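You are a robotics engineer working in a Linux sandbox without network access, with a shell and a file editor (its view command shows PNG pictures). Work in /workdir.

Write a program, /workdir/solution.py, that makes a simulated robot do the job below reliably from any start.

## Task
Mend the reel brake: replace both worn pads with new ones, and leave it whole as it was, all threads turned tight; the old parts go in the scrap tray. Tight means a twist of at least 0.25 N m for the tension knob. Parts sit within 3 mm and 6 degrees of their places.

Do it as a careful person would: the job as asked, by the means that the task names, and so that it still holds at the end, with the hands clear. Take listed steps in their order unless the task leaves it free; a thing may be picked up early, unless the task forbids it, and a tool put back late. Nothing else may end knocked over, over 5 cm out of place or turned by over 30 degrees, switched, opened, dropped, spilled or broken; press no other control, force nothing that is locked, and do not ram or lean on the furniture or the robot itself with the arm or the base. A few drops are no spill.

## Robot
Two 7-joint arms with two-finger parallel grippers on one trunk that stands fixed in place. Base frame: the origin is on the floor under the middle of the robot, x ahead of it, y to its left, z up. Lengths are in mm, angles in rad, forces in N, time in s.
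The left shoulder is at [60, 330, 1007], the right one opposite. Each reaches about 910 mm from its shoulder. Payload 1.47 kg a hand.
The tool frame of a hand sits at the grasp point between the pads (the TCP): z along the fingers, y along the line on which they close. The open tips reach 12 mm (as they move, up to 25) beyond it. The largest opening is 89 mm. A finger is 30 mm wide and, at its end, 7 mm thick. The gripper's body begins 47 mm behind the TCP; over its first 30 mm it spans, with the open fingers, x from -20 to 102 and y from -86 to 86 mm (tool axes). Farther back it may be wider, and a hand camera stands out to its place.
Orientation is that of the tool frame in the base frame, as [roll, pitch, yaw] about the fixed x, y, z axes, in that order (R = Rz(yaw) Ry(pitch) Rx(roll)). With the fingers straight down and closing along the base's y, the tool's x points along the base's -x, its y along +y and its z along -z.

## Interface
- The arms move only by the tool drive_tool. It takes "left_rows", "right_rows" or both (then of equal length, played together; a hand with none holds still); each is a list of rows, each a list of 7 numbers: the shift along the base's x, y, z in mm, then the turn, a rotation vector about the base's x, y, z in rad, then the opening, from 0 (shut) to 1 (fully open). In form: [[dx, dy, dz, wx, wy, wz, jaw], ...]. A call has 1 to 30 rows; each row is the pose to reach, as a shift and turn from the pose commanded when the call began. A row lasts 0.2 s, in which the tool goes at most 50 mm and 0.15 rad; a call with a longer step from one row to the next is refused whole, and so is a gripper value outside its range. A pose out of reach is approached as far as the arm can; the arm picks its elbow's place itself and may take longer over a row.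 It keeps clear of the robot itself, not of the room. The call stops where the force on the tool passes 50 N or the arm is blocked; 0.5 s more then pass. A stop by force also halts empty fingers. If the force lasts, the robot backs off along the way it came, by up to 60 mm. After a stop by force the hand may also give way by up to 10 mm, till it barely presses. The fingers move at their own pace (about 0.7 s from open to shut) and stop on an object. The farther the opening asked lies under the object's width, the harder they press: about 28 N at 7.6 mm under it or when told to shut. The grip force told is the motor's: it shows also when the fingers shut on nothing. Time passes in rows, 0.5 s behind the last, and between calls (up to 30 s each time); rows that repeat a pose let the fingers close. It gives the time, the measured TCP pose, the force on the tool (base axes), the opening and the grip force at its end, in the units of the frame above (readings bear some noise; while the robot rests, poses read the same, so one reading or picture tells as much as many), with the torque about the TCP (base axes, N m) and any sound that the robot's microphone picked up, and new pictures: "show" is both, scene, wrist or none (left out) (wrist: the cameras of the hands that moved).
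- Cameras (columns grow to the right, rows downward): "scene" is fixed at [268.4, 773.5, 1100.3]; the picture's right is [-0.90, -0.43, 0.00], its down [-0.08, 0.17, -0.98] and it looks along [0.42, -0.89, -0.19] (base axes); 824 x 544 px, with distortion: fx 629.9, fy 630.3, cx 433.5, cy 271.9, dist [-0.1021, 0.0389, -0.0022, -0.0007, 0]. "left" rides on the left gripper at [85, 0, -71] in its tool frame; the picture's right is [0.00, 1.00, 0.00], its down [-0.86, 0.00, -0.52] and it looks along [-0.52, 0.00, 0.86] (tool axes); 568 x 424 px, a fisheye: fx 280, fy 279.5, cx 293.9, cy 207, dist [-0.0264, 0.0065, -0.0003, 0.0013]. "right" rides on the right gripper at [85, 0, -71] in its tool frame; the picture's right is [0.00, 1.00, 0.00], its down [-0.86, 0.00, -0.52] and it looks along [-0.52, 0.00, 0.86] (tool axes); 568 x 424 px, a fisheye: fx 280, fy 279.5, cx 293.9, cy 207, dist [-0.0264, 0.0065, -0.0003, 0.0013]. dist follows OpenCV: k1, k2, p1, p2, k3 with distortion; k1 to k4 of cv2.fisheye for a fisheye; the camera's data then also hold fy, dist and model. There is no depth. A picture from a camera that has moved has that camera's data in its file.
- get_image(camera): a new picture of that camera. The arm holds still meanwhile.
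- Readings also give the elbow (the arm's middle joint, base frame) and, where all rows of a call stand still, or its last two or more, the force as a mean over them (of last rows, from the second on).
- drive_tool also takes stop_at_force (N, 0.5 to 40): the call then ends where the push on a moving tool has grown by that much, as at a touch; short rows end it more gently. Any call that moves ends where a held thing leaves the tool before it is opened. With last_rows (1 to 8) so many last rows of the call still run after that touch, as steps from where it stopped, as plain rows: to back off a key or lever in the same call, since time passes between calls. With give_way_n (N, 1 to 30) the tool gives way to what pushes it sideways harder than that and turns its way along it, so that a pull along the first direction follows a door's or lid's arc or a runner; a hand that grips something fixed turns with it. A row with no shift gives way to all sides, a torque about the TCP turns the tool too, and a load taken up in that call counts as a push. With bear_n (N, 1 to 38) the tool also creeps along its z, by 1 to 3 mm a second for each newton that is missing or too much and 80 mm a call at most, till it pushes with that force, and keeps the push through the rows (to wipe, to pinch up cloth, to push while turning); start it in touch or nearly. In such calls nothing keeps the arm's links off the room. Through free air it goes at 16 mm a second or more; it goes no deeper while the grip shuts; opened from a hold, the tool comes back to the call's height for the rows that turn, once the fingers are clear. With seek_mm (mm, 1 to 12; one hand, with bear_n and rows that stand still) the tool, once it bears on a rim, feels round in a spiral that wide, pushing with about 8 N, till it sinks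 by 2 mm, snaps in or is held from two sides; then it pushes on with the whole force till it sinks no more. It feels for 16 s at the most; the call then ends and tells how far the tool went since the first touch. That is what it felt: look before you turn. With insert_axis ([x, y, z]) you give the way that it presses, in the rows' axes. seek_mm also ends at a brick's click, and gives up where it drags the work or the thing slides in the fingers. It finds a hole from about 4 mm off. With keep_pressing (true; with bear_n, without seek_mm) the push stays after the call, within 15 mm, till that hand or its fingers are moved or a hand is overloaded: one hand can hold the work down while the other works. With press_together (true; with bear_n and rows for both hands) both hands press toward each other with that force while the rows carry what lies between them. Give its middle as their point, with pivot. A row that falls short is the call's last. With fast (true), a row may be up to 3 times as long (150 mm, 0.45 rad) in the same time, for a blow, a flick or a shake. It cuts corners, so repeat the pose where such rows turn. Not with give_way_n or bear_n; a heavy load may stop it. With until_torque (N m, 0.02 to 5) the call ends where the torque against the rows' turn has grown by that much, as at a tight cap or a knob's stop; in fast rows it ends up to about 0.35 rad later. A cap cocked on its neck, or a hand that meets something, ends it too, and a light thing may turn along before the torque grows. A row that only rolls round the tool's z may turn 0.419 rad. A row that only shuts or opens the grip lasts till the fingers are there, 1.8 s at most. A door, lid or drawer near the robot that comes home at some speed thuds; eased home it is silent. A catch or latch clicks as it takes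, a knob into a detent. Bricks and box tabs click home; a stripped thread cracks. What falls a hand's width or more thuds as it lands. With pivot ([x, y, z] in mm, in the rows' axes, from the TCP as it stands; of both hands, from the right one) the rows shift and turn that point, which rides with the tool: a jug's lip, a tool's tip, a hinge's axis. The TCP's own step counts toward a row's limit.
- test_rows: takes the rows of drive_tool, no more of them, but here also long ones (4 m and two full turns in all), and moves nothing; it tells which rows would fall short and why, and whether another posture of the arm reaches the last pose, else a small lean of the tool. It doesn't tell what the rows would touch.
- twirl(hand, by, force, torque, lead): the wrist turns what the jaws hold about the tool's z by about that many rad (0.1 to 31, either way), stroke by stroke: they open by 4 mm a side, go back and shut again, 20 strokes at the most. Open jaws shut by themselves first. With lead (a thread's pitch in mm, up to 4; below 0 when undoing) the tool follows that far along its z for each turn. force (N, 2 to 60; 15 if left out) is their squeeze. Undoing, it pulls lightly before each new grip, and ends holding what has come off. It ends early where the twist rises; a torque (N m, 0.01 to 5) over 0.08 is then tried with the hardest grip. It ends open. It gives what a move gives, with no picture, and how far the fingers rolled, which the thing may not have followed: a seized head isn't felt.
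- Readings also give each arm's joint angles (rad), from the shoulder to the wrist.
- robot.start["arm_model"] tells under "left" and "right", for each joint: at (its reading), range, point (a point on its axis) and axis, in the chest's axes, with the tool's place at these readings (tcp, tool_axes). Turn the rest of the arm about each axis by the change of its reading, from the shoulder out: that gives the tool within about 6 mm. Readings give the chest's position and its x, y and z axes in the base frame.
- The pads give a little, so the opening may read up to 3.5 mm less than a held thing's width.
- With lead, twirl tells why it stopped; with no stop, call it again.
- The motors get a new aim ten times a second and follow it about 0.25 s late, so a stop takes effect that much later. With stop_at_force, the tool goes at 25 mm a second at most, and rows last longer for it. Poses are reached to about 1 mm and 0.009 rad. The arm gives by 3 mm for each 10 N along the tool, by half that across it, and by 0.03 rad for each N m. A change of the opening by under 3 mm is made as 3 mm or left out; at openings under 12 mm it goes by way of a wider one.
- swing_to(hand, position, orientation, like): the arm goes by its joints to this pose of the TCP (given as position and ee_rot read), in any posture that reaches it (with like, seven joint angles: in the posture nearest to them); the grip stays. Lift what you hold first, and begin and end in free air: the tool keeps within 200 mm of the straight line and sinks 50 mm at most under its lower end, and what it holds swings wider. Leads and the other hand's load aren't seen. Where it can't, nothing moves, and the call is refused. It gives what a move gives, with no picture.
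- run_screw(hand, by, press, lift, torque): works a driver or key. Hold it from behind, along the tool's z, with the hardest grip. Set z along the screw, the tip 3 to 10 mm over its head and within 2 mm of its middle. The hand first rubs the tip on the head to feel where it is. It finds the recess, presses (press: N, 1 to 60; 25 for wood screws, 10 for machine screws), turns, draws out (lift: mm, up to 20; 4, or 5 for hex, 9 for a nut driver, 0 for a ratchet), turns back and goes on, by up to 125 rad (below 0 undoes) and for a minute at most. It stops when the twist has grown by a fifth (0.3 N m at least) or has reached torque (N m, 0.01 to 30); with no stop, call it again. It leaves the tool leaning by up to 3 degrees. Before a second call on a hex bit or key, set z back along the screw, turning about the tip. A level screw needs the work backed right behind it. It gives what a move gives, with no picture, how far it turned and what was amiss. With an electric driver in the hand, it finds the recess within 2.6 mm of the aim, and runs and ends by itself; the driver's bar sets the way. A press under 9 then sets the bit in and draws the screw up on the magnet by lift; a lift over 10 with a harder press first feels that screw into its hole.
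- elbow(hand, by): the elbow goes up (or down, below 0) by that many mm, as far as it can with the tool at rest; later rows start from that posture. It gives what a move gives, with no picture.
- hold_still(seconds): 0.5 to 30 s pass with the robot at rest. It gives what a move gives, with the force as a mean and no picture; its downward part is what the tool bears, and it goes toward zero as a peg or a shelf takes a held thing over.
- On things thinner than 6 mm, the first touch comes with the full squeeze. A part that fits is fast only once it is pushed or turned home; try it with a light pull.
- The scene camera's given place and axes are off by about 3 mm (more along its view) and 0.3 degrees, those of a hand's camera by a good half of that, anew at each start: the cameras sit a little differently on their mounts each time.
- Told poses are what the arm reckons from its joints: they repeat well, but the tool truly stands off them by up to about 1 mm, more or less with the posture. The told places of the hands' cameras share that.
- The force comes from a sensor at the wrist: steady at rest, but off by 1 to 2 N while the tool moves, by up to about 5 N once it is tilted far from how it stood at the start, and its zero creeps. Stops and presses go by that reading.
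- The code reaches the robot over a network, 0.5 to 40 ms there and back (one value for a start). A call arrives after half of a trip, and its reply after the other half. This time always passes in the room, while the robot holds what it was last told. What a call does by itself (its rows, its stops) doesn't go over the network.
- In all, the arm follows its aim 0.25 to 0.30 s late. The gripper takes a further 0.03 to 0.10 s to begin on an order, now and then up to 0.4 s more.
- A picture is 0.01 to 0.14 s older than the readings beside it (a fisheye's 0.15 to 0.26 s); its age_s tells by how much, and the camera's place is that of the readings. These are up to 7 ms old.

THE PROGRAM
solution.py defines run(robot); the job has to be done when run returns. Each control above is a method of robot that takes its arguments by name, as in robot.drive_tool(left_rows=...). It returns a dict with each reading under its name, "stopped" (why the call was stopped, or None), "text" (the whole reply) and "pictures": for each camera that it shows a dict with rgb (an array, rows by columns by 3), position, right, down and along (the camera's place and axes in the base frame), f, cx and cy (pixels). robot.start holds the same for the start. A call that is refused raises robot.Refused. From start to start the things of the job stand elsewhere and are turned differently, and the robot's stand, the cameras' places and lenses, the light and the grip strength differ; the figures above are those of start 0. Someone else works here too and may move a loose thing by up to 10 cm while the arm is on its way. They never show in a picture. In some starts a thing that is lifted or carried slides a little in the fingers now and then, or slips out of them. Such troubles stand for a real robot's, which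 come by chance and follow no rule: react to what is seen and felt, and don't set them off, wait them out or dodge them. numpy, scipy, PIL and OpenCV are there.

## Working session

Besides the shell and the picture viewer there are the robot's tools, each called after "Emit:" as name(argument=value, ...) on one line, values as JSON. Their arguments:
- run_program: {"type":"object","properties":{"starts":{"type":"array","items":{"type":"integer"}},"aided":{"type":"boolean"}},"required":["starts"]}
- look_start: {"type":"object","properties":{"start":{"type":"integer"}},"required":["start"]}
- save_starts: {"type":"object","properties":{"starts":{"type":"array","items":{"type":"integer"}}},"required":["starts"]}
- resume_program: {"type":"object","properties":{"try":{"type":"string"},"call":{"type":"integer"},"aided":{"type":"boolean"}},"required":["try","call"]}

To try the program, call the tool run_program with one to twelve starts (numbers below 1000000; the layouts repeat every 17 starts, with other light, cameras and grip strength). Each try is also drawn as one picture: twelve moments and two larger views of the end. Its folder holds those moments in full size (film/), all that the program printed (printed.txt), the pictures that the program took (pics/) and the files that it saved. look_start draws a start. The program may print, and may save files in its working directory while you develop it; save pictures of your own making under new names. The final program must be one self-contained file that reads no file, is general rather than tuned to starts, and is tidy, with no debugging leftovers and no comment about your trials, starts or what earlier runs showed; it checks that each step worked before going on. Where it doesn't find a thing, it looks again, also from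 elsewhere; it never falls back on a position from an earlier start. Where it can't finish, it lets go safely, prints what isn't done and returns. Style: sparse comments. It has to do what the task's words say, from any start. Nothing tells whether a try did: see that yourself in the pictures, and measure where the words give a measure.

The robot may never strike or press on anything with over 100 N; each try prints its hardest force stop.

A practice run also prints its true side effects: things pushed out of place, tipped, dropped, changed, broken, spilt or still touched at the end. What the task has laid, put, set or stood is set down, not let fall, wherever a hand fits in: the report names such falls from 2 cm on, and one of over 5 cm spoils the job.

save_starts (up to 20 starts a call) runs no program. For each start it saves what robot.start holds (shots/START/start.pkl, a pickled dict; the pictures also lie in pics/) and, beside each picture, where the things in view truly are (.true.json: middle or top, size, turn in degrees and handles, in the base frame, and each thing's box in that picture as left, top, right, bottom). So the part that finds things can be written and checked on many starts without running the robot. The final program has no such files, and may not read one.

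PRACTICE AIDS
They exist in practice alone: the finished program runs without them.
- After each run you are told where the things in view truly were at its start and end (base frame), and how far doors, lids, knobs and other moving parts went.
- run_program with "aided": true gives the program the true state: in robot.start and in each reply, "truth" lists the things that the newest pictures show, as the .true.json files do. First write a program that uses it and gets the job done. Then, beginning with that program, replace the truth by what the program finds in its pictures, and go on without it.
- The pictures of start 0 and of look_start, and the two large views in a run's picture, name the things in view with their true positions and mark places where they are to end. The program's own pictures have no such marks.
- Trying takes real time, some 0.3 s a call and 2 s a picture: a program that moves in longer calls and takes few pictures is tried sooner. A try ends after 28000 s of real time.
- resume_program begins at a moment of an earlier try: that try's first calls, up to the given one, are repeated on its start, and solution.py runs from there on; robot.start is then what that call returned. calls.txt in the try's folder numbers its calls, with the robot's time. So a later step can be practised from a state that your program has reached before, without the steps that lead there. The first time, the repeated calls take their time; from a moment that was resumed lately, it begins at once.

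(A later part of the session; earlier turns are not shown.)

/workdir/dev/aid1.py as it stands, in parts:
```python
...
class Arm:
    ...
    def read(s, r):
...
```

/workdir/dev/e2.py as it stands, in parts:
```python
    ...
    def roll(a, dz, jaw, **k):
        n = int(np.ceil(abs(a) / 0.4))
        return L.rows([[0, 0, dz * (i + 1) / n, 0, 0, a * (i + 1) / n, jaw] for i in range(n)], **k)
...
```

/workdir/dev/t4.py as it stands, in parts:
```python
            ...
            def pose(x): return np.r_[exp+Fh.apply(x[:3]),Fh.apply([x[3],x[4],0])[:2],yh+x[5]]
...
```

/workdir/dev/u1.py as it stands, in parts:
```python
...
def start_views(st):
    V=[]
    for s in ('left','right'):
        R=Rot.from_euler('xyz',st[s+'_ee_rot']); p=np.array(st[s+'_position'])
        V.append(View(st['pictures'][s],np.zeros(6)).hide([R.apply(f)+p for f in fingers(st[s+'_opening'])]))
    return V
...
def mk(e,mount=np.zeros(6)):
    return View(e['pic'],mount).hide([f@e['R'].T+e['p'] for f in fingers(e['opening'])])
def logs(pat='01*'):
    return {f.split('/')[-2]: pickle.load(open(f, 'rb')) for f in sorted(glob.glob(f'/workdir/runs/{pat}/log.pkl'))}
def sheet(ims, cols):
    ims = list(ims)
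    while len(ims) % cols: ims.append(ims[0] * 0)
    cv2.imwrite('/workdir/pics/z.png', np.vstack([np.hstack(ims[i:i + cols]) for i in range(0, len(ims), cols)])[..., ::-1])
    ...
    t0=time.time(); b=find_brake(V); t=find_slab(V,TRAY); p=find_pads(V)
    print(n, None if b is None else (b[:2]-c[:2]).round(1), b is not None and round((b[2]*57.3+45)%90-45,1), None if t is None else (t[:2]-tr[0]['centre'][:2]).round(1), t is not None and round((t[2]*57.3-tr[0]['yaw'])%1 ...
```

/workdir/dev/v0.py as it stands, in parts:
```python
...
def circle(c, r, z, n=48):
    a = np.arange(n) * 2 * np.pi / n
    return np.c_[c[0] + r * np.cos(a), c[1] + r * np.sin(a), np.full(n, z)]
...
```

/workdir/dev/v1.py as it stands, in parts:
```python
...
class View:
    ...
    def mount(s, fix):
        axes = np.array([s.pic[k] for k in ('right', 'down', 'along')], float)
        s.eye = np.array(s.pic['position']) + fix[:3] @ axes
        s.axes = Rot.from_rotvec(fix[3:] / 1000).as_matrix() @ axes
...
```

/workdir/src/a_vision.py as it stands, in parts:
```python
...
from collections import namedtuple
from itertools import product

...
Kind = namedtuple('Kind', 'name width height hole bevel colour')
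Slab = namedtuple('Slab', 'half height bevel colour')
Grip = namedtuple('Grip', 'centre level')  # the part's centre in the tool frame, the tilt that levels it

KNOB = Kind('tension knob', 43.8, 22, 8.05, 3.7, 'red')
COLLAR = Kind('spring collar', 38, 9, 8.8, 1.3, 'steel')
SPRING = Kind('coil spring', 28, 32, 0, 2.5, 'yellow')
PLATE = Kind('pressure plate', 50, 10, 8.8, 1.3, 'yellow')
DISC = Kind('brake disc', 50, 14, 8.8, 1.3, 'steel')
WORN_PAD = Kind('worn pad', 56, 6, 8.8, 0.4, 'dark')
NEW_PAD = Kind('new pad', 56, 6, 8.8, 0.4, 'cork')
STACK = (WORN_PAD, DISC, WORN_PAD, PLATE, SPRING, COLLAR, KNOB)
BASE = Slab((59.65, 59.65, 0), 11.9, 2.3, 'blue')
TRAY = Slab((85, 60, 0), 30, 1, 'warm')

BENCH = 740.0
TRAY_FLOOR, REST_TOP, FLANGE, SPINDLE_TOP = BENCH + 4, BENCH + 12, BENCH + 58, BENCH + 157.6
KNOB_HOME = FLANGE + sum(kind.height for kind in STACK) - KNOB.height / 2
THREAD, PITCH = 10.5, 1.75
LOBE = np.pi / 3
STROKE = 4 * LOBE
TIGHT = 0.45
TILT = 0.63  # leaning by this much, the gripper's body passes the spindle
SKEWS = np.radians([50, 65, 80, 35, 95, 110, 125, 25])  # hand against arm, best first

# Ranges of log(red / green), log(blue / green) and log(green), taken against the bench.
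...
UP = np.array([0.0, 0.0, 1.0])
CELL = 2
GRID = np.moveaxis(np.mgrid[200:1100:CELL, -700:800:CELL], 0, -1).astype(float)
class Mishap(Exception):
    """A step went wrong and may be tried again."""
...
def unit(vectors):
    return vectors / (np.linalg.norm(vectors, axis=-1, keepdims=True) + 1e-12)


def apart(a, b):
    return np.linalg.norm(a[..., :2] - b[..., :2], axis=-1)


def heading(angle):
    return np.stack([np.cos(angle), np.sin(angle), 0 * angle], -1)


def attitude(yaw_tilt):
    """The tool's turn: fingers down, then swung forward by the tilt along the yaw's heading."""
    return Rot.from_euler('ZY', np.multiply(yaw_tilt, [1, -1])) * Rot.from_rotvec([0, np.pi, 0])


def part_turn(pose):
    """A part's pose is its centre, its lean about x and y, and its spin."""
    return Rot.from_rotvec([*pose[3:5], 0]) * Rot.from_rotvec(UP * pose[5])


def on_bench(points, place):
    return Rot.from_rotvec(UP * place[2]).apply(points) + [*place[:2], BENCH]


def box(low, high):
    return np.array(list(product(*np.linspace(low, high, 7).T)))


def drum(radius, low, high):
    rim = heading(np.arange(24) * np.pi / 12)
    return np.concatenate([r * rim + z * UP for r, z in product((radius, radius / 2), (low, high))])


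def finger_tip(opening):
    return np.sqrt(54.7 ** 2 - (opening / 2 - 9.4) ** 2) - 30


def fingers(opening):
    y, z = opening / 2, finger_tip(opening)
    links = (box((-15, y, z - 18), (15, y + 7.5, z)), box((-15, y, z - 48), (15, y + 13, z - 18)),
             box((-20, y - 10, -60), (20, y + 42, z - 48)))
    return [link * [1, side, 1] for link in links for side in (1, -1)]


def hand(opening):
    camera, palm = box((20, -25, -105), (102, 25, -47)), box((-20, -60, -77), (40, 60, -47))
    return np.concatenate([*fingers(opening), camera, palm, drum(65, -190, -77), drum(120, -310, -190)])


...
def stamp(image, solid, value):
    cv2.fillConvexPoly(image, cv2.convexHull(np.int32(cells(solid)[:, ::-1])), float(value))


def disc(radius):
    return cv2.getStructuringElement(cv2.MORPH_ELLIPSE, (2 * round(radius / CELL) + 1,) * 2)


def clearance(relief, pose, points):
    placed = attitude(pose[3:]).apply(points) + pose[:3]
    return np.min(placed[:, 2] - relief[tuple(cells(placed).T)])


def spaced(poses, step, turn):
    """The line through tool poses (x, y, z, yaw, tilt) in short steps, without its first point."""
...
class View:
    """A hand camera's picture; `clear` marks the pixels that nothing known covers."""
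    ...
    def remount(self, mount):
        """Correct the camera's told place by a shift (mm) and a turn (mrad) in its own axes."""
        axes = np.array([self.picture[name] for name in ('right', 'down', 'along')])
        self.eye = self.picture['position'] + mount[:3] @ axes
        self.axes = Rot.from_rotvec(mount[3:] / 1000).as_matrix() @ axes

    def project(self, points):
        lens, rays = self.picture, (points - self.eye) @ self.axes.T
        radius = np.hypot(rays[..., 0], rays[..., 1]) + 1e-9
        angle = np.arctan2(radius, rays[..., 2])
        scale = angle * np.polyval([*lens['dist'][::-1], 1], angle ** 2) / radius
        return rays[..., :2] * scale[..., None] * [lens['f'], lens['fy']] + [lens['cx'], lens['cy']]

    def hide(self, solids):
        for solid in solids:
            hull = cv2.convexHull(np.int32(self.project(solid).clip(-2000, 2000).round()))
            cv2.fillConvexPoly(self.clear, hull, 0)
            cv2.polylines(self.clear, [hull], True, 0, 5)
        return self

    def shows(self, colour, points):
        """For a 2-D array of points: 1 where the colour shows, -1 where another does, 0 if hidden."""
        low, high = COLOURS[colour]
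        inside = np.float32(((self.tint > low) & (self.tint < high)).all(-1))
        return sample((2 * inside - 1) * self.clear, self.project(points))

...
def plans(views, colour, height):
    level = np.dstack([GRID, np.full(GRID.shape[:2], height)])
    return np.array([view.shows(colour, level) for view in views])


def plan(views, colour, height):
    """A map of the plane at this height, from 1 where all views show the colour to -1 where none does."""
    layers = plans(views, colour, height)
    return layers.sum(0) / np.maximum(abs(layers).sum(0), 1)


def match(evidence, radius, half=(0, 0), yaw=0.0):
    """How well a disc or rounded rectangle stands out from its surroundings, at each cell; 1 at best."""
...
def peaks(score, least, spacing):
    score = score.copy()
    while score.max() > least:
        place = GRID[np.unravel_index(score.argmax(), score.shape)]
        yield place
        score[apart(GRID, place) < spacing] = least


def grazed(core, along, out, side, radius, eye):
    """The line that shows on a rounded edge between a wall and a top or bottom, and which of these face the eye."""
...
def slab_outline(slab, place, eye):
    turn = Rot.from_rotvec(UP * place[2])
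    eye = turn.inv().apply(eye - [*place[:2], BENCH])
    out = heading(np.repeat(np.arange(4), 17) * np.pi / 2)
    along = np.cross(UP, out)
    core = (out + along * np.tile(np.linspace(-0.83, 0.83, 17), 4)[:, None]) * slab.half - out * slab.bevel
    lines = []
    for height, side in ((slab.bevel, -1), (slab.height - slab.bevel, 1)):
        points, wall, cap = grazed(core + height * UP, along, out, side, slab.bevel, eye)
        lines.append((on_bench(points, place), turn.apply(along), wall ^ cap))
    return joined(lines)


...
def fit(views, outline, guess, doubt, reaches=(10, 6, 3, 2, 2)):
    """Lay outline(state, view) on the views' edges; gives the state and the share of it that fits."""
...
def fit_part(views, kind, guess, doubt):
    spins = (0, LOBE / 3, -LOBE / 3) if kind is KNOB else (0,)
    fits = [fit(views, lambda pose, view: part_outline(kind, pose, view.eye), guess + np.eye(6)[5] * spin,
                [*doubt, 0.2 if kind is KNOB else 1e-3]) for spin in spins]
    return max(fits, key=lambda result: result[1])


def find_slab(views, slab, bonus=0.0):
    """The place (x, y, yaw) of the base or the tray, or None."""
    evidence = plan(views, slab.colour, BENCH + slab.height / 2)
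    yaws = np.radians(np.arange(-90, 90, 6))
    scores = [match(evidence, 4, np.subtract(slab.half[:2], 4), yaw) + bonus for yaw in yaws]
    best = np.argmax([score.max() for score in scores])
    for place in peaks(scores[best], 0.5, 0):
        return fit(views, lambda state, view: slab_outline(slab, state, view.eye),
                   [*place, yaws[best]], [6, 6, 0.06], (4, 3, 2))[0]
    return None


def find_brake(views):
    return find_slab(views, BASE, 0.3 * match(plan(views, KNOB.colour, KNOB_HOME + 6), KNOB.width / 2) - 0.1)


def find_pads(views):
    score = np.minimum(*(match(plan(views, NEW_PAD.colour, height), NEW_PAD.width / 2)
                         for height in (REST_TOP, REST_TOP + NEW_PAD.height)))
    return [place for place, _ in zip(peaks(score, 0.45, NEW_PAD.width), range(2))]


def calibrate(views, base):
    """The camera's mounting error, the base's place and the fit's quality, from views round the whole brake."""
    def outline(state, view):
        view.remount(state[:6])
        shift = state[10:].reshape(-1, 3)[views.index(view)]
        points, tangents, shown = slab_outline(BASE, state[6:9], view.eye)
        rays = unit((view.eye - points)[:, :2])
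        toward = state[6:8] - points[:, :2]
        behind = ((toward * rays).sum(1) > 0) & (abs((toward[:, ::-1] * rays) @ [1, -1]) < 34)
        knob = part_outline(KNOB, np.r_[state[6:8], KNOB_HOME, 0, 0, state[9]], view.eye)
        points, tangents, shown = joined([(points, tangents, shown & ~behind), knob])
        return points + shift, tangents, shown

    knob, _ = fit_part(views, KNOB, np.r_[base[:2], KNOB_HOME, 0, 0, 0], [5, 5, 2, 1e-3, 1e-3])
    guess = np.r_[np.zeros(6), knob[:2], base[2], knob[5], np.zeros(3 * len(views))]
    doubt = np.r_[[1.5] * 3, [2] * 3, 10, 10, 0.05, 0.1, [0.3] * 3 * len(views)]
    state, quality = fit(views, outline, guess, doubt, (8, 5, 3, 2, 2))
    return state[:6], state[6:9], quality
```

```bash
cd /workdir/dev; cat > u4.py <<'E'
from u1 import *
np.set_printoptions(precision=2)
M=pickle.load(open('mounts.pkl','rb'))
K={'tension knob':KNOB,'spring collar':COLLAR,'coil spring':SPRING,'pressure plate':PLATE,'brake disc':DISC,'worn pad':WORN_PAD,'brake pad':NEW_PAD}
rng=np.random.default_rng(0); RES={}
def share(v,k,pose):
    pts=part_turn(pose).apply(drum(k.width*.38,k.height/2,k.height/2)[:24])+pose[:3]
    s=v.shows(k.colour,pts[None]); return (s>0).sum()/max(1,(s!=0).sum())
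if __name__=='__main__':
  for name,L in logs().items():
    for e in L:
        m,b=M[name,e['side']]
        if e['side']=='right' and e['tag']=='after put':
            tr=[t for t in e['truth'] if t['name']=='scrap tray']; tr=tr[0]; cen=tr.get('centre',tr.get('top'))
            t=find_slab([mk(e,m)],TRAY); print(name[4:],'tray',None if t is None else (t[:2]-cen[:2],round((t[2]*57.3-tr['yaw'])%180-90,1)))
        if e['tag'] in('before pick','after put','around','after fit'):
            aim=e['p']+e['R']@[8,0,18]-([0,0,0] if e['tag']=='around' else [0,0,85])
            T=[t for t in e['truth'] if t['name'] in K]
            if not T: continue
            t=min(T,key=lambda t:np.linalg.norm(t['centre']-aim)) if e['tag']!='after fit' else max([t for t in T if apart(np.array(t['centre']),b)<5],key=lambda t:t['centre'][2]); k=K[t['name']]
            if t['tilt']>3 or apart(np.array(t['centre']),aim)>15: continue
            true=np.r_[t['centre'][:2],t['foot_top_z'][0]+k.height/2,0,0,np.radians(t['yaw']) if k is KNOB else 0]
            v=mk(e,m); row=[]
            for d in (4,14):
                g=true+np.r_[d*heading(rng.uniform(0,7)),0,0,rng.uniform(-.5,.5)*(k is KNOB)]
                x,q=fit_part([v],k,g,[5,5,.3,1e-3,1e-3]); row+=[apart(x,true),q,share(v,k,x)]
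            RES.setdefault((e['tag'],k.name),[]).append(row)
  for k,r in sorted(RES.items()):
    r=np.array(r); bad=r[:,3]>3
    print('%-12s %-15s'%k,len(r),'err max %.1f'%r[:,0].max(),'q',np.percentile(r[:,1],[0,50]),'col',np.percentile(r[:,2],[0,50]),'| far: wrong',bad.sum(),'q max',r[bad,4].max(initial=0).round(2))
E
python u4.py
```

```text
start5 tray (array([ 4.01, 12.81]), np.float64(-2.3))
start5 tray (array([11.79,  9.3 ]), np.float64(-1.4))
start0 tray (array([ 4.94, 20.97]), np.float64(0.7))
start0 tray (array([36.39, 31.45]), np.float64(-86.9))
start10 tray (array([ 6.85, 14.16]), np.float64(-0.8))
start10 tray (array([12.93, 17.55]), np.float64(-0.8))
start13 tray None
start13 tray (array([15.85, 15.8 ]), np.float64(-2.4))
start13 tray (array([16.63, 10.66]), np.float64(-1.8))
start2 tray (array([11.84, 14.96]), np.float64(-2.5))
start2 tray (array([9.28, 8.03]), np.float64(-7.7))
start4 tray (array([12.51, 15.84]), np.float64(-3.1))
start4 tray (array([15.8, 10.7]), np.float64(-4.5))
start8 tray (array([ 1.11, 11.02]), np.float64(3.5))
start8 tray (array([-2.34, 17.31]), np.float64(3.4))
after fit    brake disc      6 err max 6.0 q [0.35 0.66] col [0.83 0.83] | far: wrong 6 q max 0.35
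after fit    coil spring     4 err max 2.3 q [0.44 0.56] col [0.33 0.38] | far: wrong 4 q max 0.34
after fit    new pad         13 err max 4.6 q [0.16 0.73] col [0.79 0.88] | far: wrong 13 q max 0.24
after fit    pressure plate  6 err max 4.1 q [0.32 0.42] col [0.83 0.83] | far: wrong 6 q max 0.26
after fit    spring collar   4 err max 3.1 q [0.73 0.79] col [0.88 0.96] | far: wrong 4 q max 0.18
after put    brake disc      6 err max 2.7 q [0.51 0.62] col [1. 1.] | far: wrong 6 q max 0.26
after put    coil spring     7 err max 4.0 q [0.73 0.76] col [0.48 0.58] | far: wrong 7 q max 0.34
after put    pressure plate  7 err max 2.9 q [0.74 0.83] col [1. 1.] | far: wrong 7 q max 0.15
after put    spring collar   6 err max 4.5 q [0.71 0.81] col [1. 1.] | far: wrong 6 q max 0.17
after put    tension knob    7 err max 1.6 q [0.61 0.73] col [1. 1.] | far: wrong 7 q max 0.2
after put    worn pad        14 err max 3.2 q [0.18 0.68] col [0.21 1.  ] | far: wrong 14 q max 0.83
around       brake disc      6 err max 3.0 q [0.4  0.68] col [0.29 1.  ] | far: wrong 6 q max 0.23
around       coil spring     4 err max 8.9 q [0.47 0.48] col [0.   0.04] | far: wrong 4 q max 0.24
around       new pad         13 err max 4.4 q [0.68 0.76] col [0.58 1.  ] | far: wrong 13 q max 0.24
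around       pressure plate  6 err max 3.4 q [0.81 0.88] col [0. 0.] | far: wrong 6 q max 0.17
around       spring collar   4 err max 4.4 q [0.75 0.77] col [0.33 1.  ] | far: wrong 4 q max 0.13
around       tension knob    4 err max 1.4 q [0.71 0.75] col [0.71 1.  ] | far: wrong 4 q max 0.19
around       worn pad        1 err max 2.8 q [0.15 0.15] col [0.17 0.17] | far: wrong 1 q max 0.15
before pick  brake disc      6 err max 2.8 q [0.5  0.66] col [1. 1.] | far: wrong 6 q max 0.12
before pick  coil spring     6 err max 4.0 q [0.66 0.78] col [0.5 0.6] | far: wrong 6 q max 0.41
before pick  new pad         13 err max 4.3 q [0.63 0.78] col [1. 1.] | far: wrong 13 q max 0.16
before pick  pressure plate  6 err max 2.7 q [0.63 0.84] col [1. 1.] | far: wrong 6 q max 0.16
before pick  spring collar   4 err max 1.4 q [0.55 0.73] col [1. 1.] | far: wrong 4 q max 0.17
before pick  tension knob    4 err max 1.0 q [0.76 0.78] col [1. 1.] | far: wrong 4 q max 0.23
before pick  worn pad        1 err max 1.0 q [0.44 0.44] col [0.04 0.04] | far: wrong 1 q max 0.12
```

```bash
cd /workdir/dev; cat > u5.py <<'E'
from u4 import *
def draw(v,P,seen,col,im=None,sc=1):
    im=np.ascontiguousarray(v.picture['rgb']).copy() if im is None else im
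    for u in v.project(P[seen]): cv2.circle(im,tuple(((u+.5)*sc-.5).round().astype(int)),1,col,-1)
    return im
if __name__=='__main__':
  ims=[]
  for name,L in logs('011_start[024]').items():
    for e in [e for e in L if e['side']=='right' and e['tag'] in ('home','after put')][:2]:
        v=mk(e,M[name,'right'][0]); tr=[t for t in e['truth'] if t['name']=='scrap tray'][0]; cen=tr.get('centre',tr.get('top'))
        P,_,s=slab_outline(TRAY,np.r_[cen[:2],np.radians(tr['yaw']+90)],v.eye); im=draw(v,P,s,(0,255,255))
        P,_,s=slab_outline(TRAY,find_slab([v],TRAY),v.eye); ims.append(draw(v,P,s,(255,0,255),im)[:280])
  sheet(ims,2)
E
python u5.py
```

```text
(no output)
```

View /workdir/pics/z.png

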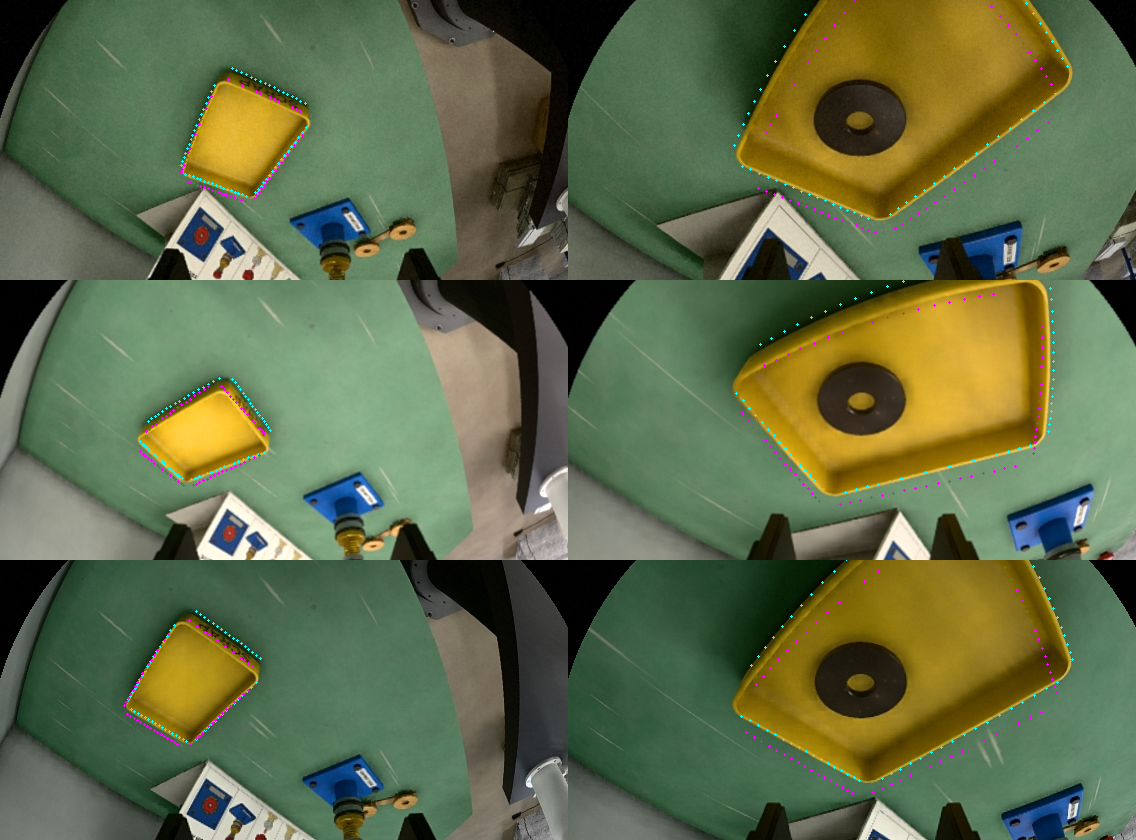

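```bash
cd /workdir; python - <<'E'
s=open('src/a_vision.py').read()
s=s.replace("'half height bevel colour')","'half height taper bevel colour')").replace("Slab((59.65, 59.65, 0), 11.9, 2.3,","Slab((59.65, 59.65, 0), 11.9, 0, 2.3,").replace("Slab((85, 60, 0), 30, 1,","Slab((85, 60, 0), 30, 6, 1,")
s=s.replace("""    lines = []
    for height, side in ((slab.bevel, -1), (slab.height - slab.bevel, 1)):
        points, wall, cap = grazed(core + height * UP, along, out, side, slab.bevel, eye)
""","""    facing = unit(out * slab.height - UP * slab.taper)
    lines = []
    for edge, side in ((core + slab.bevel * UP - slab.taper * out, -1), (core + (slab.height - slab.bevel) * UP, 1)):
        points, wall, cap = grazed(edge, along, facing, side, slab.bevel, eye)
""")
s=s.replace("evidence = plan(views, slab.colour, BENCH + slab.height / 2)","evidence = np.minimum(*(plan(views, slab.colour, BENCH + z) for z in (-slab.taper, slab.height)))")
open('src/a_vision.py','w').write(s)
E
cd dev; cat > u6.py <<'E'
from u4 import *
for name,L in logs().items():
    m=M[name,'right'][0]
    E=[e for e in L if e['side']=='right' and e['tag'] in ('home','after put','survey')][:3]
    V=[mk(e,m) for e in E]; tr=[t for t in E[0]['truth'] if t['name']=='scrap tray'][0]; cen=tr.get('centre',tr.get('top'))
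    g=np.r_[cen[:2],np.radians(tr['yaw']+90),85,60,30,6]
    x,q=fit(V,lambda x,v:slab_outline(Slab((x[3],x[4],0),x[5],x[6],1,''),x[:3],v.eye),g,[2,2,.02,2,2,1,4],(6,4,3,2,2))
    out=[]
    for v in V:
        t=find_slab([v],TRAY); out.append(t is not None and np.r_[t[:2]-cen[:2],(t[2]*57.3-tr['yaw'])%180-90].round(1))
    print(name[4:],x[:2]-g[:2],x[3:],round(q,2),*out)
E
python u6.py
```

```text
start5 [0.61 0.37] [85.66 58.85 30.27  9.4 ] 0.58 [-1.4  2.4  1.1] [ 1.   2.6 -0.5] [ 4.6  3.9 -0.6]
start0 [-1.19  2.73] [86.1  60.66 29.49  5.1 ] 0.8 [8.6 8.9 0.7] [5.8 6.4 0.7] [-0.6  2.6  0.3]
start10 [ 0.71 -0.91] [85.15 60.49 29.38  7.63] 0.82 [ 2.1 -1.3  0.3] [-0.5  0.7  0.2] [ 0.7 -1.3  0.2]
start13 [ 3.31 -1.8 ] [84.23 60.52 29.41  6.03] 0.56 [ 2.7 -0.6  0.4] [ 8.6  0.3 -0.5] False
start2 [2.56 0.8 ] [84.82 60.9  30.3   3.36] 0.57 [-0.   0.6 -0.6] [ 8.6  5.6 -2.7] [ 2.8  2.  -0.4]
start4 [ 0.85 -0.84] [84.72 60.79 30.66  4.74] 0.73 [ 1.  -1.1 -0.3] [ 7.2  0.9 -0.3] [ 0.9  0.9 -0. ]
start8 [-2.27  2.48] [85.3  59.85 28.96  7.93] 0.77 [-1.8  1.4 -0.4] [3.  9.2 0.3] [-2.1  2.4  2.8]
```

```bash
cd /workdir; sed -i 's/\[6, 6, 0.06\], (4, 3, 2))/[6, 6, 0.06], (6, 4, 3, 2))/' src/a_vision.py; cd dev; python u6.py | cut -c1-150; cat > u7.py <<'E'
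from u4 import *
for name,L in logs().items():
    out=[]
    for e in L:
        m,b=M[name,e['side']]
        if e['tag'] in('before pick',):
            aim=e['p']+e['R']@[8,0,18]-[0,0,85]
            T=[t for t in e['truth'] if t['name'] in K]
            t=min(T,key=lambda t:np.linalg.norm(t['centre']-aim)); k=K[t['name']]
            if t['tilt']>3 or apart(np.array(t['centre']),aim)>15: continue
            true=np.r_[t['centre'][:2],t['foot_top_z'][0]+k.height/2,0,0,np.radians(t['yaw']) if k is KNOB else 0]
            v=mk(e,m); x,q=fit_part([v],k,true+[3,-2,0,0,0,0],[5,5,.3,1e-3,1e-3])
            yaw=np.arctan2(-e['R'][1,0],-e['R'][0,0])
            out.append(f"{k.name.split()[-1]}{Rot.from_rotvec(-UP*yaw).apply(x[:3]-true[:3])[:2].round(1)}")
    print(name[4:],*out)
E
python u7.py
```

```text
start5 [0.61 0.37] [85.66 58.85 30.27  9.4 ] 0.58 [-0.7  4.9 -0.5] [ 2.2  6.3 -0.5] [ 4.6  3.8 -0.7]
start0 [-1.19  2.73] [86.1  60.66 29.49  5.1 ] 0.8 [8.5 8.9 0.9] [5.8 6.3 0.5] [-0.6  2.7  0.3]
start10 [ 0.71 -0.91] [85.15 60.49 29.38  7.63] 0.82 [ 2.1 -1.3  0.2] [-0.6  0.6  0.2] [ 0.7 -1.3  0.2]
start13 [ 3.31 -1.8 ] [84.23 60.52 29.41  6.03] 0.56 [ 2.8 -0.4  0.2] [ 8.6  0.3 -0.5] False
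start2 [2.56 0.8 ] [84.82 60.9  30.3   3.36] 0.57 [-0.5  0.6 -0.5] [ 7.1  7.2 -0.7] [ 3.5  5.4 -0.4]
start4 [ 0.85 -0.84] [84.72 60.79 30.66  4.74] 0.73 [ 0.9 -1.2 -0.3] [ 8.6  1.1 -0.5] [0.8 0.9 0. ]
start8 [-2.27  2.48] [85.3  59.85 28.96  7.93] 0.77 [-1.7  1.9 -0.5] [2.8 9.3 0.3] [-2.1  1.7  1.7]
start5 pad[-0.2  0.4] disc[0.4 0.5] pad[-0.9 -0.2] plate[-0.7  0.6] spring[0.5 0.5] collar[-1.3  0.5] knob[-0.2 -1. ]
start0 pad[ 0.1 -1.5] disc[ 0.2 -1. ] pad[0.2 0.1] plate[-0.2 -0.8] spring[ 1.6 -1.1] collar[ 0.3 -1.3] knob[ 0.1 -0.4]
start10 pad[-0.6  0.2] disc[0.2 0.3] pad[-0.7 -0.7] plate[ 0.9 -0. ] spring[0.7 0.5]
start13 pad[2.1 1. ] disc[2.7 0.6] pad[3.9 1.8] plate[2.7 0.7] spring[4.  0.6] collar[ 1.2 -0.6] knob[-0.2  0.8]
start2 pad[0.6 0. ] disc[-0.3  0.9] pad[0.9 1. ] plate[0.1 0.5] spring[ 0.9 -0.7] collar[ 0.5 -0. ] knob[-0.6 -0.5]
start4 pad[0.3 0.2] disc[1.3 0.6] pad[ 0.4 -0.1] plate[0.9 0.4] spring[1.5 0.5]
start8 pad[ 0.6 -1. ] pad[0.5 0.9]
```

```bash
cd /workdir; grep -h "STOP" runs/0*/printed.txt | sed 's/[0-9.]\+/N/g' | sort | uniq -c | cut -c1-330; grep -h -o "stopped in row.*" runs/00*/printed.txt | sed 's/[0-9.]\+/N/g' | sort | uniq -c | sort -rn | cut -c1-330 | head -12; grep -h -i "reach" runs/00*/printed.txt | sed 's/[0-9.]\+/N/g' | sort | uniq -c | sort -rn | cut -c1-300 | head -8; grep -h -A3 "screwed" runs/011_start2/printed.txt | grep -v grip | cut -c1-150 | tail -22
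```

```text
      3 !!! STOP N stopped in row N (left hand): the force on the tool passed its limit at N N (the readings are from after the stop); the commanded pose is now the measured one
      3 !!! STOP N stopped in row N (left hand): the held thing left the tool; the commanded pose is now the measured one
      2 !!! STOP N stopped in row N (left hand): the torque grew by the amount asked; the commanded pose is now the measured one
      1 !!! STOP N stopped in row N (right hand): the arm was blocked; the commanded pose is now the measured one
      1 !!! STOP N stopped in row N (right hand): the torque grew by the amount asked; the commanded pose is now the measured one
     10 stopped in row N (left hand): the force on the tool changed by as much as was asked; the commanded pose now lies on the row's line, as far along as the tool got
      1 stopped in row N (left hand): the held thing left the tool; the commanded pose is now the measured one
      1 stopped in row N (left hand): the force on the tool changed by as much as was asked; the commanded pose now 
      2 {'stopped': None, 'text': 'every row is in reach', 'every row is in reach': '', 'truth': [{'name': 'brake pad', 'centre': [N, N, N], 'size': [N, N, N], 'yaw': -N, 'tilt': N, 'foot_top_z': [N, N]}, {'name': 'brake disc', 'centre': [N, N, N], 'size': [N, N, N], 'yaw': -N, 'tilt': N, 'foot_top_
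      1 {'stopped': None, 'text': 'right hand would fall short: row N (row N: the arm is stretched; short by N mm and N rad; no clear posture reaches the last pose from here)', 'right hand would fall short': 'row N (row N: the arm is stretched; short by N mm and N rad; no clear posture reaches the l
screwed                l t 418.1 p [579.8  29.7 909.6] e [-0.2 -0.3  0. ] f [-3.   1.2  4.1] m [0.03 0.02 0.05] o 43.9 q [-0.22  0.76  1.04  1.51 -0.6
screwed                l t 428.2 p [580.3  29.7 908.3] e [ 0.3 -0.3  0. ] f [-1.6  1.4  3.1] m [0.01 0.03 0.04] o 43.9 q [-0.18  0.71  0.96  1.52 -0.6
screwed                l t 437.8 p [579.7  29.6 907.2] e [-0.3 -0.4  0. ] f [-3.3  1.1  3.4] m [-0.19 -0.02  0.05] o 43.9 q [-0.12  0.67  0.87  1.53 -
screwed                l t 447.7 p [580.1  29.5 906.1] e [ 0.1 -0.5  0. ] f [-0.9  1.   3.4] m [0.01 0.08 0.07] o 44.5 q [-0.09  0.64  0.82  1.53 -0.5
screwed                l t 457.4 p [579.4  29.6 905.2] e [-0.6 -0.4  0. ] f [-2.6  0.   3.2] m [0.08 0.02 0.05] o 44.5 q [-0.04  0.61  0.75  1.54 -0.4
screwed                l t 466.8 p [579.8  29.6 903.8] e [-0.2 -0.4  0. ] f [-3.6  0.6  4. ] m [0.04 0.04 0.05] o 44.5 q [-0.01  0.6   0.7   1.54 -0.4
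screwed                l t 476.9 p [579.5  29.6 903.4] e [-0.5 -0.4  0. ] f [-3.6  1.   3.5] m [-0.27 -0.06  0.05] o 44.5 q [ 0.01  0.59  0.67  1.55 -
screwed                l t 487.0 p [580.2  29.5 902.7] e [ 0.2 -0.5  0. ] f [-1.4  0.5  2.8] m [0.01 0.07 0.05] o 44.5 q [ 0.03  0.58  0.64  1.55 -0.3
!!! STOP 496.9 stopped in row 14 (left hand): the torque grew by the amount asked; the commanded pose is now the measured one
screwed                l t 496.9 p [579.9  29.6 901.7] e [0. 0. 0.] f [ 0.7 -1.2  0.2] m [ 0.69  0.33 -0.08] o 44.5 q [ 0.04  0.58  0.63  1.55 -0.36  
]
left_elbow: [254.2, 292.0, 1229.0]
right_position: [469.5, -300.2, 1010.4]
```

```bash
cd /workdir/src; python - <<'E'
s=open('a_vision.py').read()
s=s.replace("from itertools import product","from itertools import islice, product")
s=s.replace("""Grip = namedtuple('Grip', 'centre level')  # the part's centre in the tool frame, the tilt that levels it
""","""# The part's centre in the tool frame, the tilt that levels it, and whether it can go on the spindle so.
Grip = namedtuple('Grip', 'centre level exact')
""")
s=s.replace("""SKEWS = np.radians([50, 65, 80, 35, 95, 110, 125, 25])  # hand against arm, best first
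""","""SKEWS = np.radians([50, 65, 80, 35, 95, 110, 125, 25])  # the hand's heading against the arm's, best first
STANCES = [(np.radians(skew), tilt) for skew, tilt in
           ((50, TILT), (60, 0), (180, 0), (300, 0), (90, TILT), (25, TILT))]
FULL_OPENING, SPARE = 89, 16
GOOD_FIT = 0.42
ATTEMPTS = 10
""")
a=s.index("def find_pads"); b=s.index("def calibrate")
s=s[:a]+'''def likeness(views, kind, height):
    """A map of how well a part with its centre at this height would fit the colours seen."""
    return np.minimum(*(match(plan(views, kind.colour, height + end * kind.height), kind.width / 2)
                        for end in (-0.5, 0.5)))


def find_pads(views):
    height = REST_TOP + NEW_PAD.height / 2
    places = peaks(likeness(views, NEW_PAD, height), 0.45, NEW_PAD.width)
    return [np.r_[place, height] for place in islice(places, 2)]


def find_pose(views, kind, near):
    """The pose of a part that may lie any way up near this place, or None."""
    fits = []
    for lean, floor in [(0, BENCH), (0, REST_TOP), *product((0.25, 0.55, 0.9, 1.25, np.pi / 2), [BENCH])]:
        height = floor + (kind.width * np.sin(lean) + kind.height * np.cos(lean)) / 2
        for place in islice(peaks(likeness(views, kind, height) * (apart(GRID, near) < 45), 0.15, 0), 1):
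            for angle in np.arange(12 if lean else 1) * np.pi / 6:
                guess = np.r_[place, height, lean * heading(angle)]
                fits.append(fit_part(views, kind, guess, [4, 4, 3, 0.15, 0.15]))
    pose, quality = max(fits, key=lambda result: result[1], default=(None, 0))
    if quality < GOOD_FIT:
        return None
    if np.hypot(*pose[3:5]) < 0.09:
        pose[3:5] = 0
        for floor in (REST_TOP, TRAY_FLOOR, BENCH):
            if abs(pose[2] - kind.height / 2 - floor) < 2:
                pose[2] = floor + kind.height / 2
    return pose


def map_bench(views, known):
    """Maps of the distance from the bench's edge and of the height of what stands at its back."""
    free = np.uint8((plans(views, 'bench', BENCH) > 0).any(0))
    for solid in known:
        stamp(free, solid, 1)
    free = cv2.morphologyEx(cv2.morphologyEx(free, cv2.MORPH_CLOSE, disc(6)), cv2.MORPH_OPEN, disc(10))
    _, labels, sizes, _ = cv2.connectedComponentsWithStats(free)
    top = np.zeros_like(free)
    stamp(top, GRID[labels == 1 + sizes[1:, cv2.CC_STAT_AREA].argmax()], 1)
    taken = cv2.morphologyEx(top & (1 - free), cv2.MORPH_OPEN, disc(30))
    return distances(top), np.float32(BENCH + np.minimum(3 * CELL * taken.cumsum(0), 280))


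def distances(mask):
    return CELL * cv2.distanceTransform(np.uint8(mask), cv2.DIST_L2, 5)


'''+s[b:]
s=s.replace('''def heading(angle):''','''def nearest(angle, wanted, period):
    return angle + period * np.round((wanted - angle) / period)


def heading(angle):''')
open('a_vision.py','w').write(s)
E
cat > b_job.py <<'E'


# ---------------------------------------------------------------- parts and grips

class Part:
    """`place` is spindle, near spindle (maybe on it), hand, bench, tray, loose (anywhere else) or lost."""

    def __init__(self, kind, centre, place):
        self.kind, self.pose, self.place = kind, np.r_[centre, 0, 0, 0], place

    def shape(self):
        return drum(self.kind.width / 2 + 3 * (self.kind is KNOB), -self.kind.height / 2, self.kind.height / 2)

    def solid(self):
        return part_turn(self.pose).apply(self.shape()) + self.pose[:3]


def make_grip(kind, tilt, bite, ahead=2, lean=0.0, exact=False):
    """The grip with the fingers' lowest corner `bite` under the part's centre and `ahead` short of it."""
    side = np.sign(tilt)
    centre = [15 * side, 0, finger_tip(kind.width)] + attitude([0, tilt]).inv().apply([ahead * side, 0, bite])
    return Grip(centre, tilt + lean, exact)


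def spindle_grip(kind, raised):
    overhang = raised and kind in (WORN_PAD, NEW_PAD)
    return make_grip(kind, 0 if kind is KNOB else TILT, kind.height / 2 + (1.6 if overhang else -1.9), exact=True)


def tool_pose(centre, grip, yaw, tilt):
    return np.r_[centre[:3] - attitude([yaw, tilt]).apply(grip.centre), yaw, tilt]


def rescue_grips(part, arm):
    """Ways to take a part that leans, lies on its side or is hemmed in, so that it can be set down level."""
    kind, axis = part.kind, part_turn(part.pose).apply(UP)
    lean, toward = np.arccos(min(axis[2], 1)), np.arctan2(axis[1], axis[0])
    if lean == 0:
        sides, deepest = [(arm.skewed(part.pose, skew), 0) for skew in SKEWS], kind.height / 2 - 1.9
    else:
        leans = [lean] if kind is KNOB else [lean, lean - np.pi]
        middle = arm.skewed(part.pose, np.pi)
        sides = [(nearest(toward + np.pi * (way < 0), middle, 2 * np.pi), way * angle)
                 for way, angle in product((1, -1), leans)]
        deepest = min(part.pose[2] - BENCH - 1.9, 13)
    closed = hand(kind.width)
    bites = [deepest, *(bite for bite in (8, 4, 2) if bite < deepest)]
    for bite, tilt, ahead, (yaw, lean) in product(bites, (0, 0.3, -0.3, TILT, -TILT, -0.95), (10, 2, -5), sides):
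        grip = make_grip(kind, tilt, bite, ahead, lean)
        cover = bite - max(ahead * np.tan(abs(tilt)), -ahead / np.tan(abs(tilt) + 1e-9) * (tilt != 0))
        lowest = attitude([0, grip.level]).apply(closed - grip.centre)[:, 2].min()
        if cover > -0.5 and -0.97 < grip.level < TILT + 0.02 and lowest > -kind.height / 2 - 2:
            yield tool_pose(part.pose, grip, yaw, tilt), grip


# ---------------------------------------------------------------- one arm

class Arm:
    """`pose` is the wanted (x, y, z, yaw, tilt), its yaw unwrapped; `aim` is what the robot has as commanded."""

    def __init__(self, robot, side):
        self.robot, self.side = robot, side
        self.sign = 1 if side == 'left' else -1
        self.shoulder = np.array([60.0, 330.0 * self.sign])
        self.home = np.array([505.0, 25.0 + 345.0 * self.sign, 1040.0])
        self.mount, self.spindle = np.zeros(6), None
        self.jaw, self.load, self.grip = FULL_OPENING, None, None
        self.read(robot.start)
        forward = self.turn.apply([-1, 0, 0])
        wound = self.skewed(self.position, np.pi - robot.start[side + '_joint angles'][6])
        self.pose = np.r_[self.position, nearest(np.arctan2(forward[1], forward[0]), wound, 2 * np.pi), 0]
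        self.aim = self.position, self.turn
        self.views = [self.view(robot.start)]

    def read(self, reply):
        self.position = np.array(reply[self.side + '_position'])
        self.turn = Rot.from_euler('xyz', reply[self.side + '_ee_rot'])
        self.twist = reply[self.side + '_moment'][2]
        self.opening = reply[self.side + '_opening']

    def skewed(self, point, skew):
        x, y = point[:2] - self.shoulder
        return np.arctan2(y, x) - self.sign * skew

    def carried(self):
        if not self.load:
            return []
        return [attitude([0, self.grip.level]).inv().apply(self.load.shape()) + self.grip.centre]

    def body(self, opening=None):
        return np.concatenate([hand(opening or self.opening), *self.carried()])

    def holds(self):
        return -3.6 < self.opening - self.load.kind.width < (8 if self.load.kind is KNOB else 1.6)

    def view(self, reply):
        solids = [self.turn.apply(solid) + self.position for solid in fingers(self.opening) + self.carried()]
        return View(reply['pictures'][self.side], self.mount).hide(solids)

    def look(self):
        self.read(self.robot.hold_still(seconds=0.5))
        return self.view(self.robot.get_image(camera=self.side))

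    def rows(self, poses):
        turns = (attitude(poses[:, 3:]) * self.aim[1].inv()).as_rotvec()
        for before, turn in zip(turns, turns[1:]):
            if np.linalg.norm(turn - before) > np.pi:
                turn -= 2 * np.pi * unit(turn)
        rows = np.c_[poses[:, :3] - self.aim[0], turns, np.full(len(poses), self.jaw / FULL_OPENING)]
        return {self.side + '_rows': rows.tolist()}

    def reaches(self, path):
        picks = np.unique(np.linspace(0, len(path) - 1, 24).astype(int))
        return 'short' not in self.robot.test_rows(**self.rows(path[picks]))['text']

    def play(self, poses, **limits):
        """Drive through the poses; True if one of the limits ended the move."""
        reply = self.robot.drive_tool(**self.rows(poses), **limits)
        self.read(reply)
        stopped = reply['stopped'] or ''
        if stopped:
            line = spaced([self.pose, *poses], 0.1, 0.004)
            turned = (attitude(line[:, 3:]) * self.turn.inv()).magnitude()
            poses = line[[np.argmin(np.hypot(np.linalg.norm(line[:, :3] - self.position, axis=1), 60 * turned))]]
        self.pose = poses[-1].copy()
        self.aim = self.pose[:3].copy(), attitude(self.pose[3:])
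        if 'measured' in stopped:
            self.aim = self.position, self.turn
        if self.load and not self.holds():
            raise Mishap('it slipped out of the fingers')
        if stopped and 'asked' not in stopped:
            raise Mishap(stopped)
        return bool(stopped)

    def follow(self, path, turn=0.13, **limits):
        poses = spaced([self.pose, *path], 30 if self.load else 45, turn)
        turned = np.abs(poses[-1, 3:] - self.pose[3:]).sum()
        calls = max(len(poses) / 30, turned / 2.2 if turn < 0.15 else 0)
        return any(self.play(rows, **limits) for rows in np.array_split(poses, int(np.ceil(calls))))

    def shift(self, z=0.0, yaw=0.0, **options):
        return self.follow([self.pose + [0, 0, z, yaw, 0]], **options)

    def settle(self):
        if np.linalg.norm(self.position - self.pose[:3]) > 0.8:
            self.aim = self.position, self.turn
            self.shift()

    def open(self, width):
        self.load, self.jaw = None, min(width, FULL_OPENING)
        self.shift()

    def shut(self, part, grip):
        self.jaw = 0
        self.shift()
        self.load, self.grip, part.place = part, grip, 'hand'
        if not self.holds():
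            self.load, part.place = None, 'lost'
            raise Mishap('the fingers did not shut on it')


# ---------------------------------------------------------------- the job

class Job:
    def __init__(self, robot):
        self.robot = robot
        self.left, self.right = self.arms = Arm(robot, 'left'), Arm(robot, 'right')
        self.arm = self.left
        self.parts, self.fixtures, self.tray = [], [], None
        self.inland, self.backdrop = None, np.full(GRID.shape[:2], BENCH, np.float32)
        self.wall, self.attempt = -np.inf, 0
        self.to_do = ['find the brake, the new pads and the tray']

    # What stands where

    def things(self, skip):
        return [part.solid() for part in self.parts if part is not skip and part.place not in ('hand', 'lost')]

    def column(self):
        shapes = drum(24, BENCH, FLANGE), drum(8, FLANGE, SPINDLE_TOP)
        return [shape + [*self.arm.spindle, 0] for shape in shapes]

    def tray_solids(self):
        x, y, _ = TRAY.half
        walls = box((x - 7, -y, 0), (x, y, TRAY.height)), box((-x, y - 7, 0), (x, y, TRAY.height))
        floor = box((-x, -y, 0), (x, y, TRAY_FLOOR - BENCH))
        return [on_bench(solid * [side, side, 1], self.tray) for solid in (floor, *walls) for side in (1, -1)]

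    def solids(self, skip=None):
        return self.fixtures + self.column() + self.tray_solids() + self.things(skip) if self.parts else []

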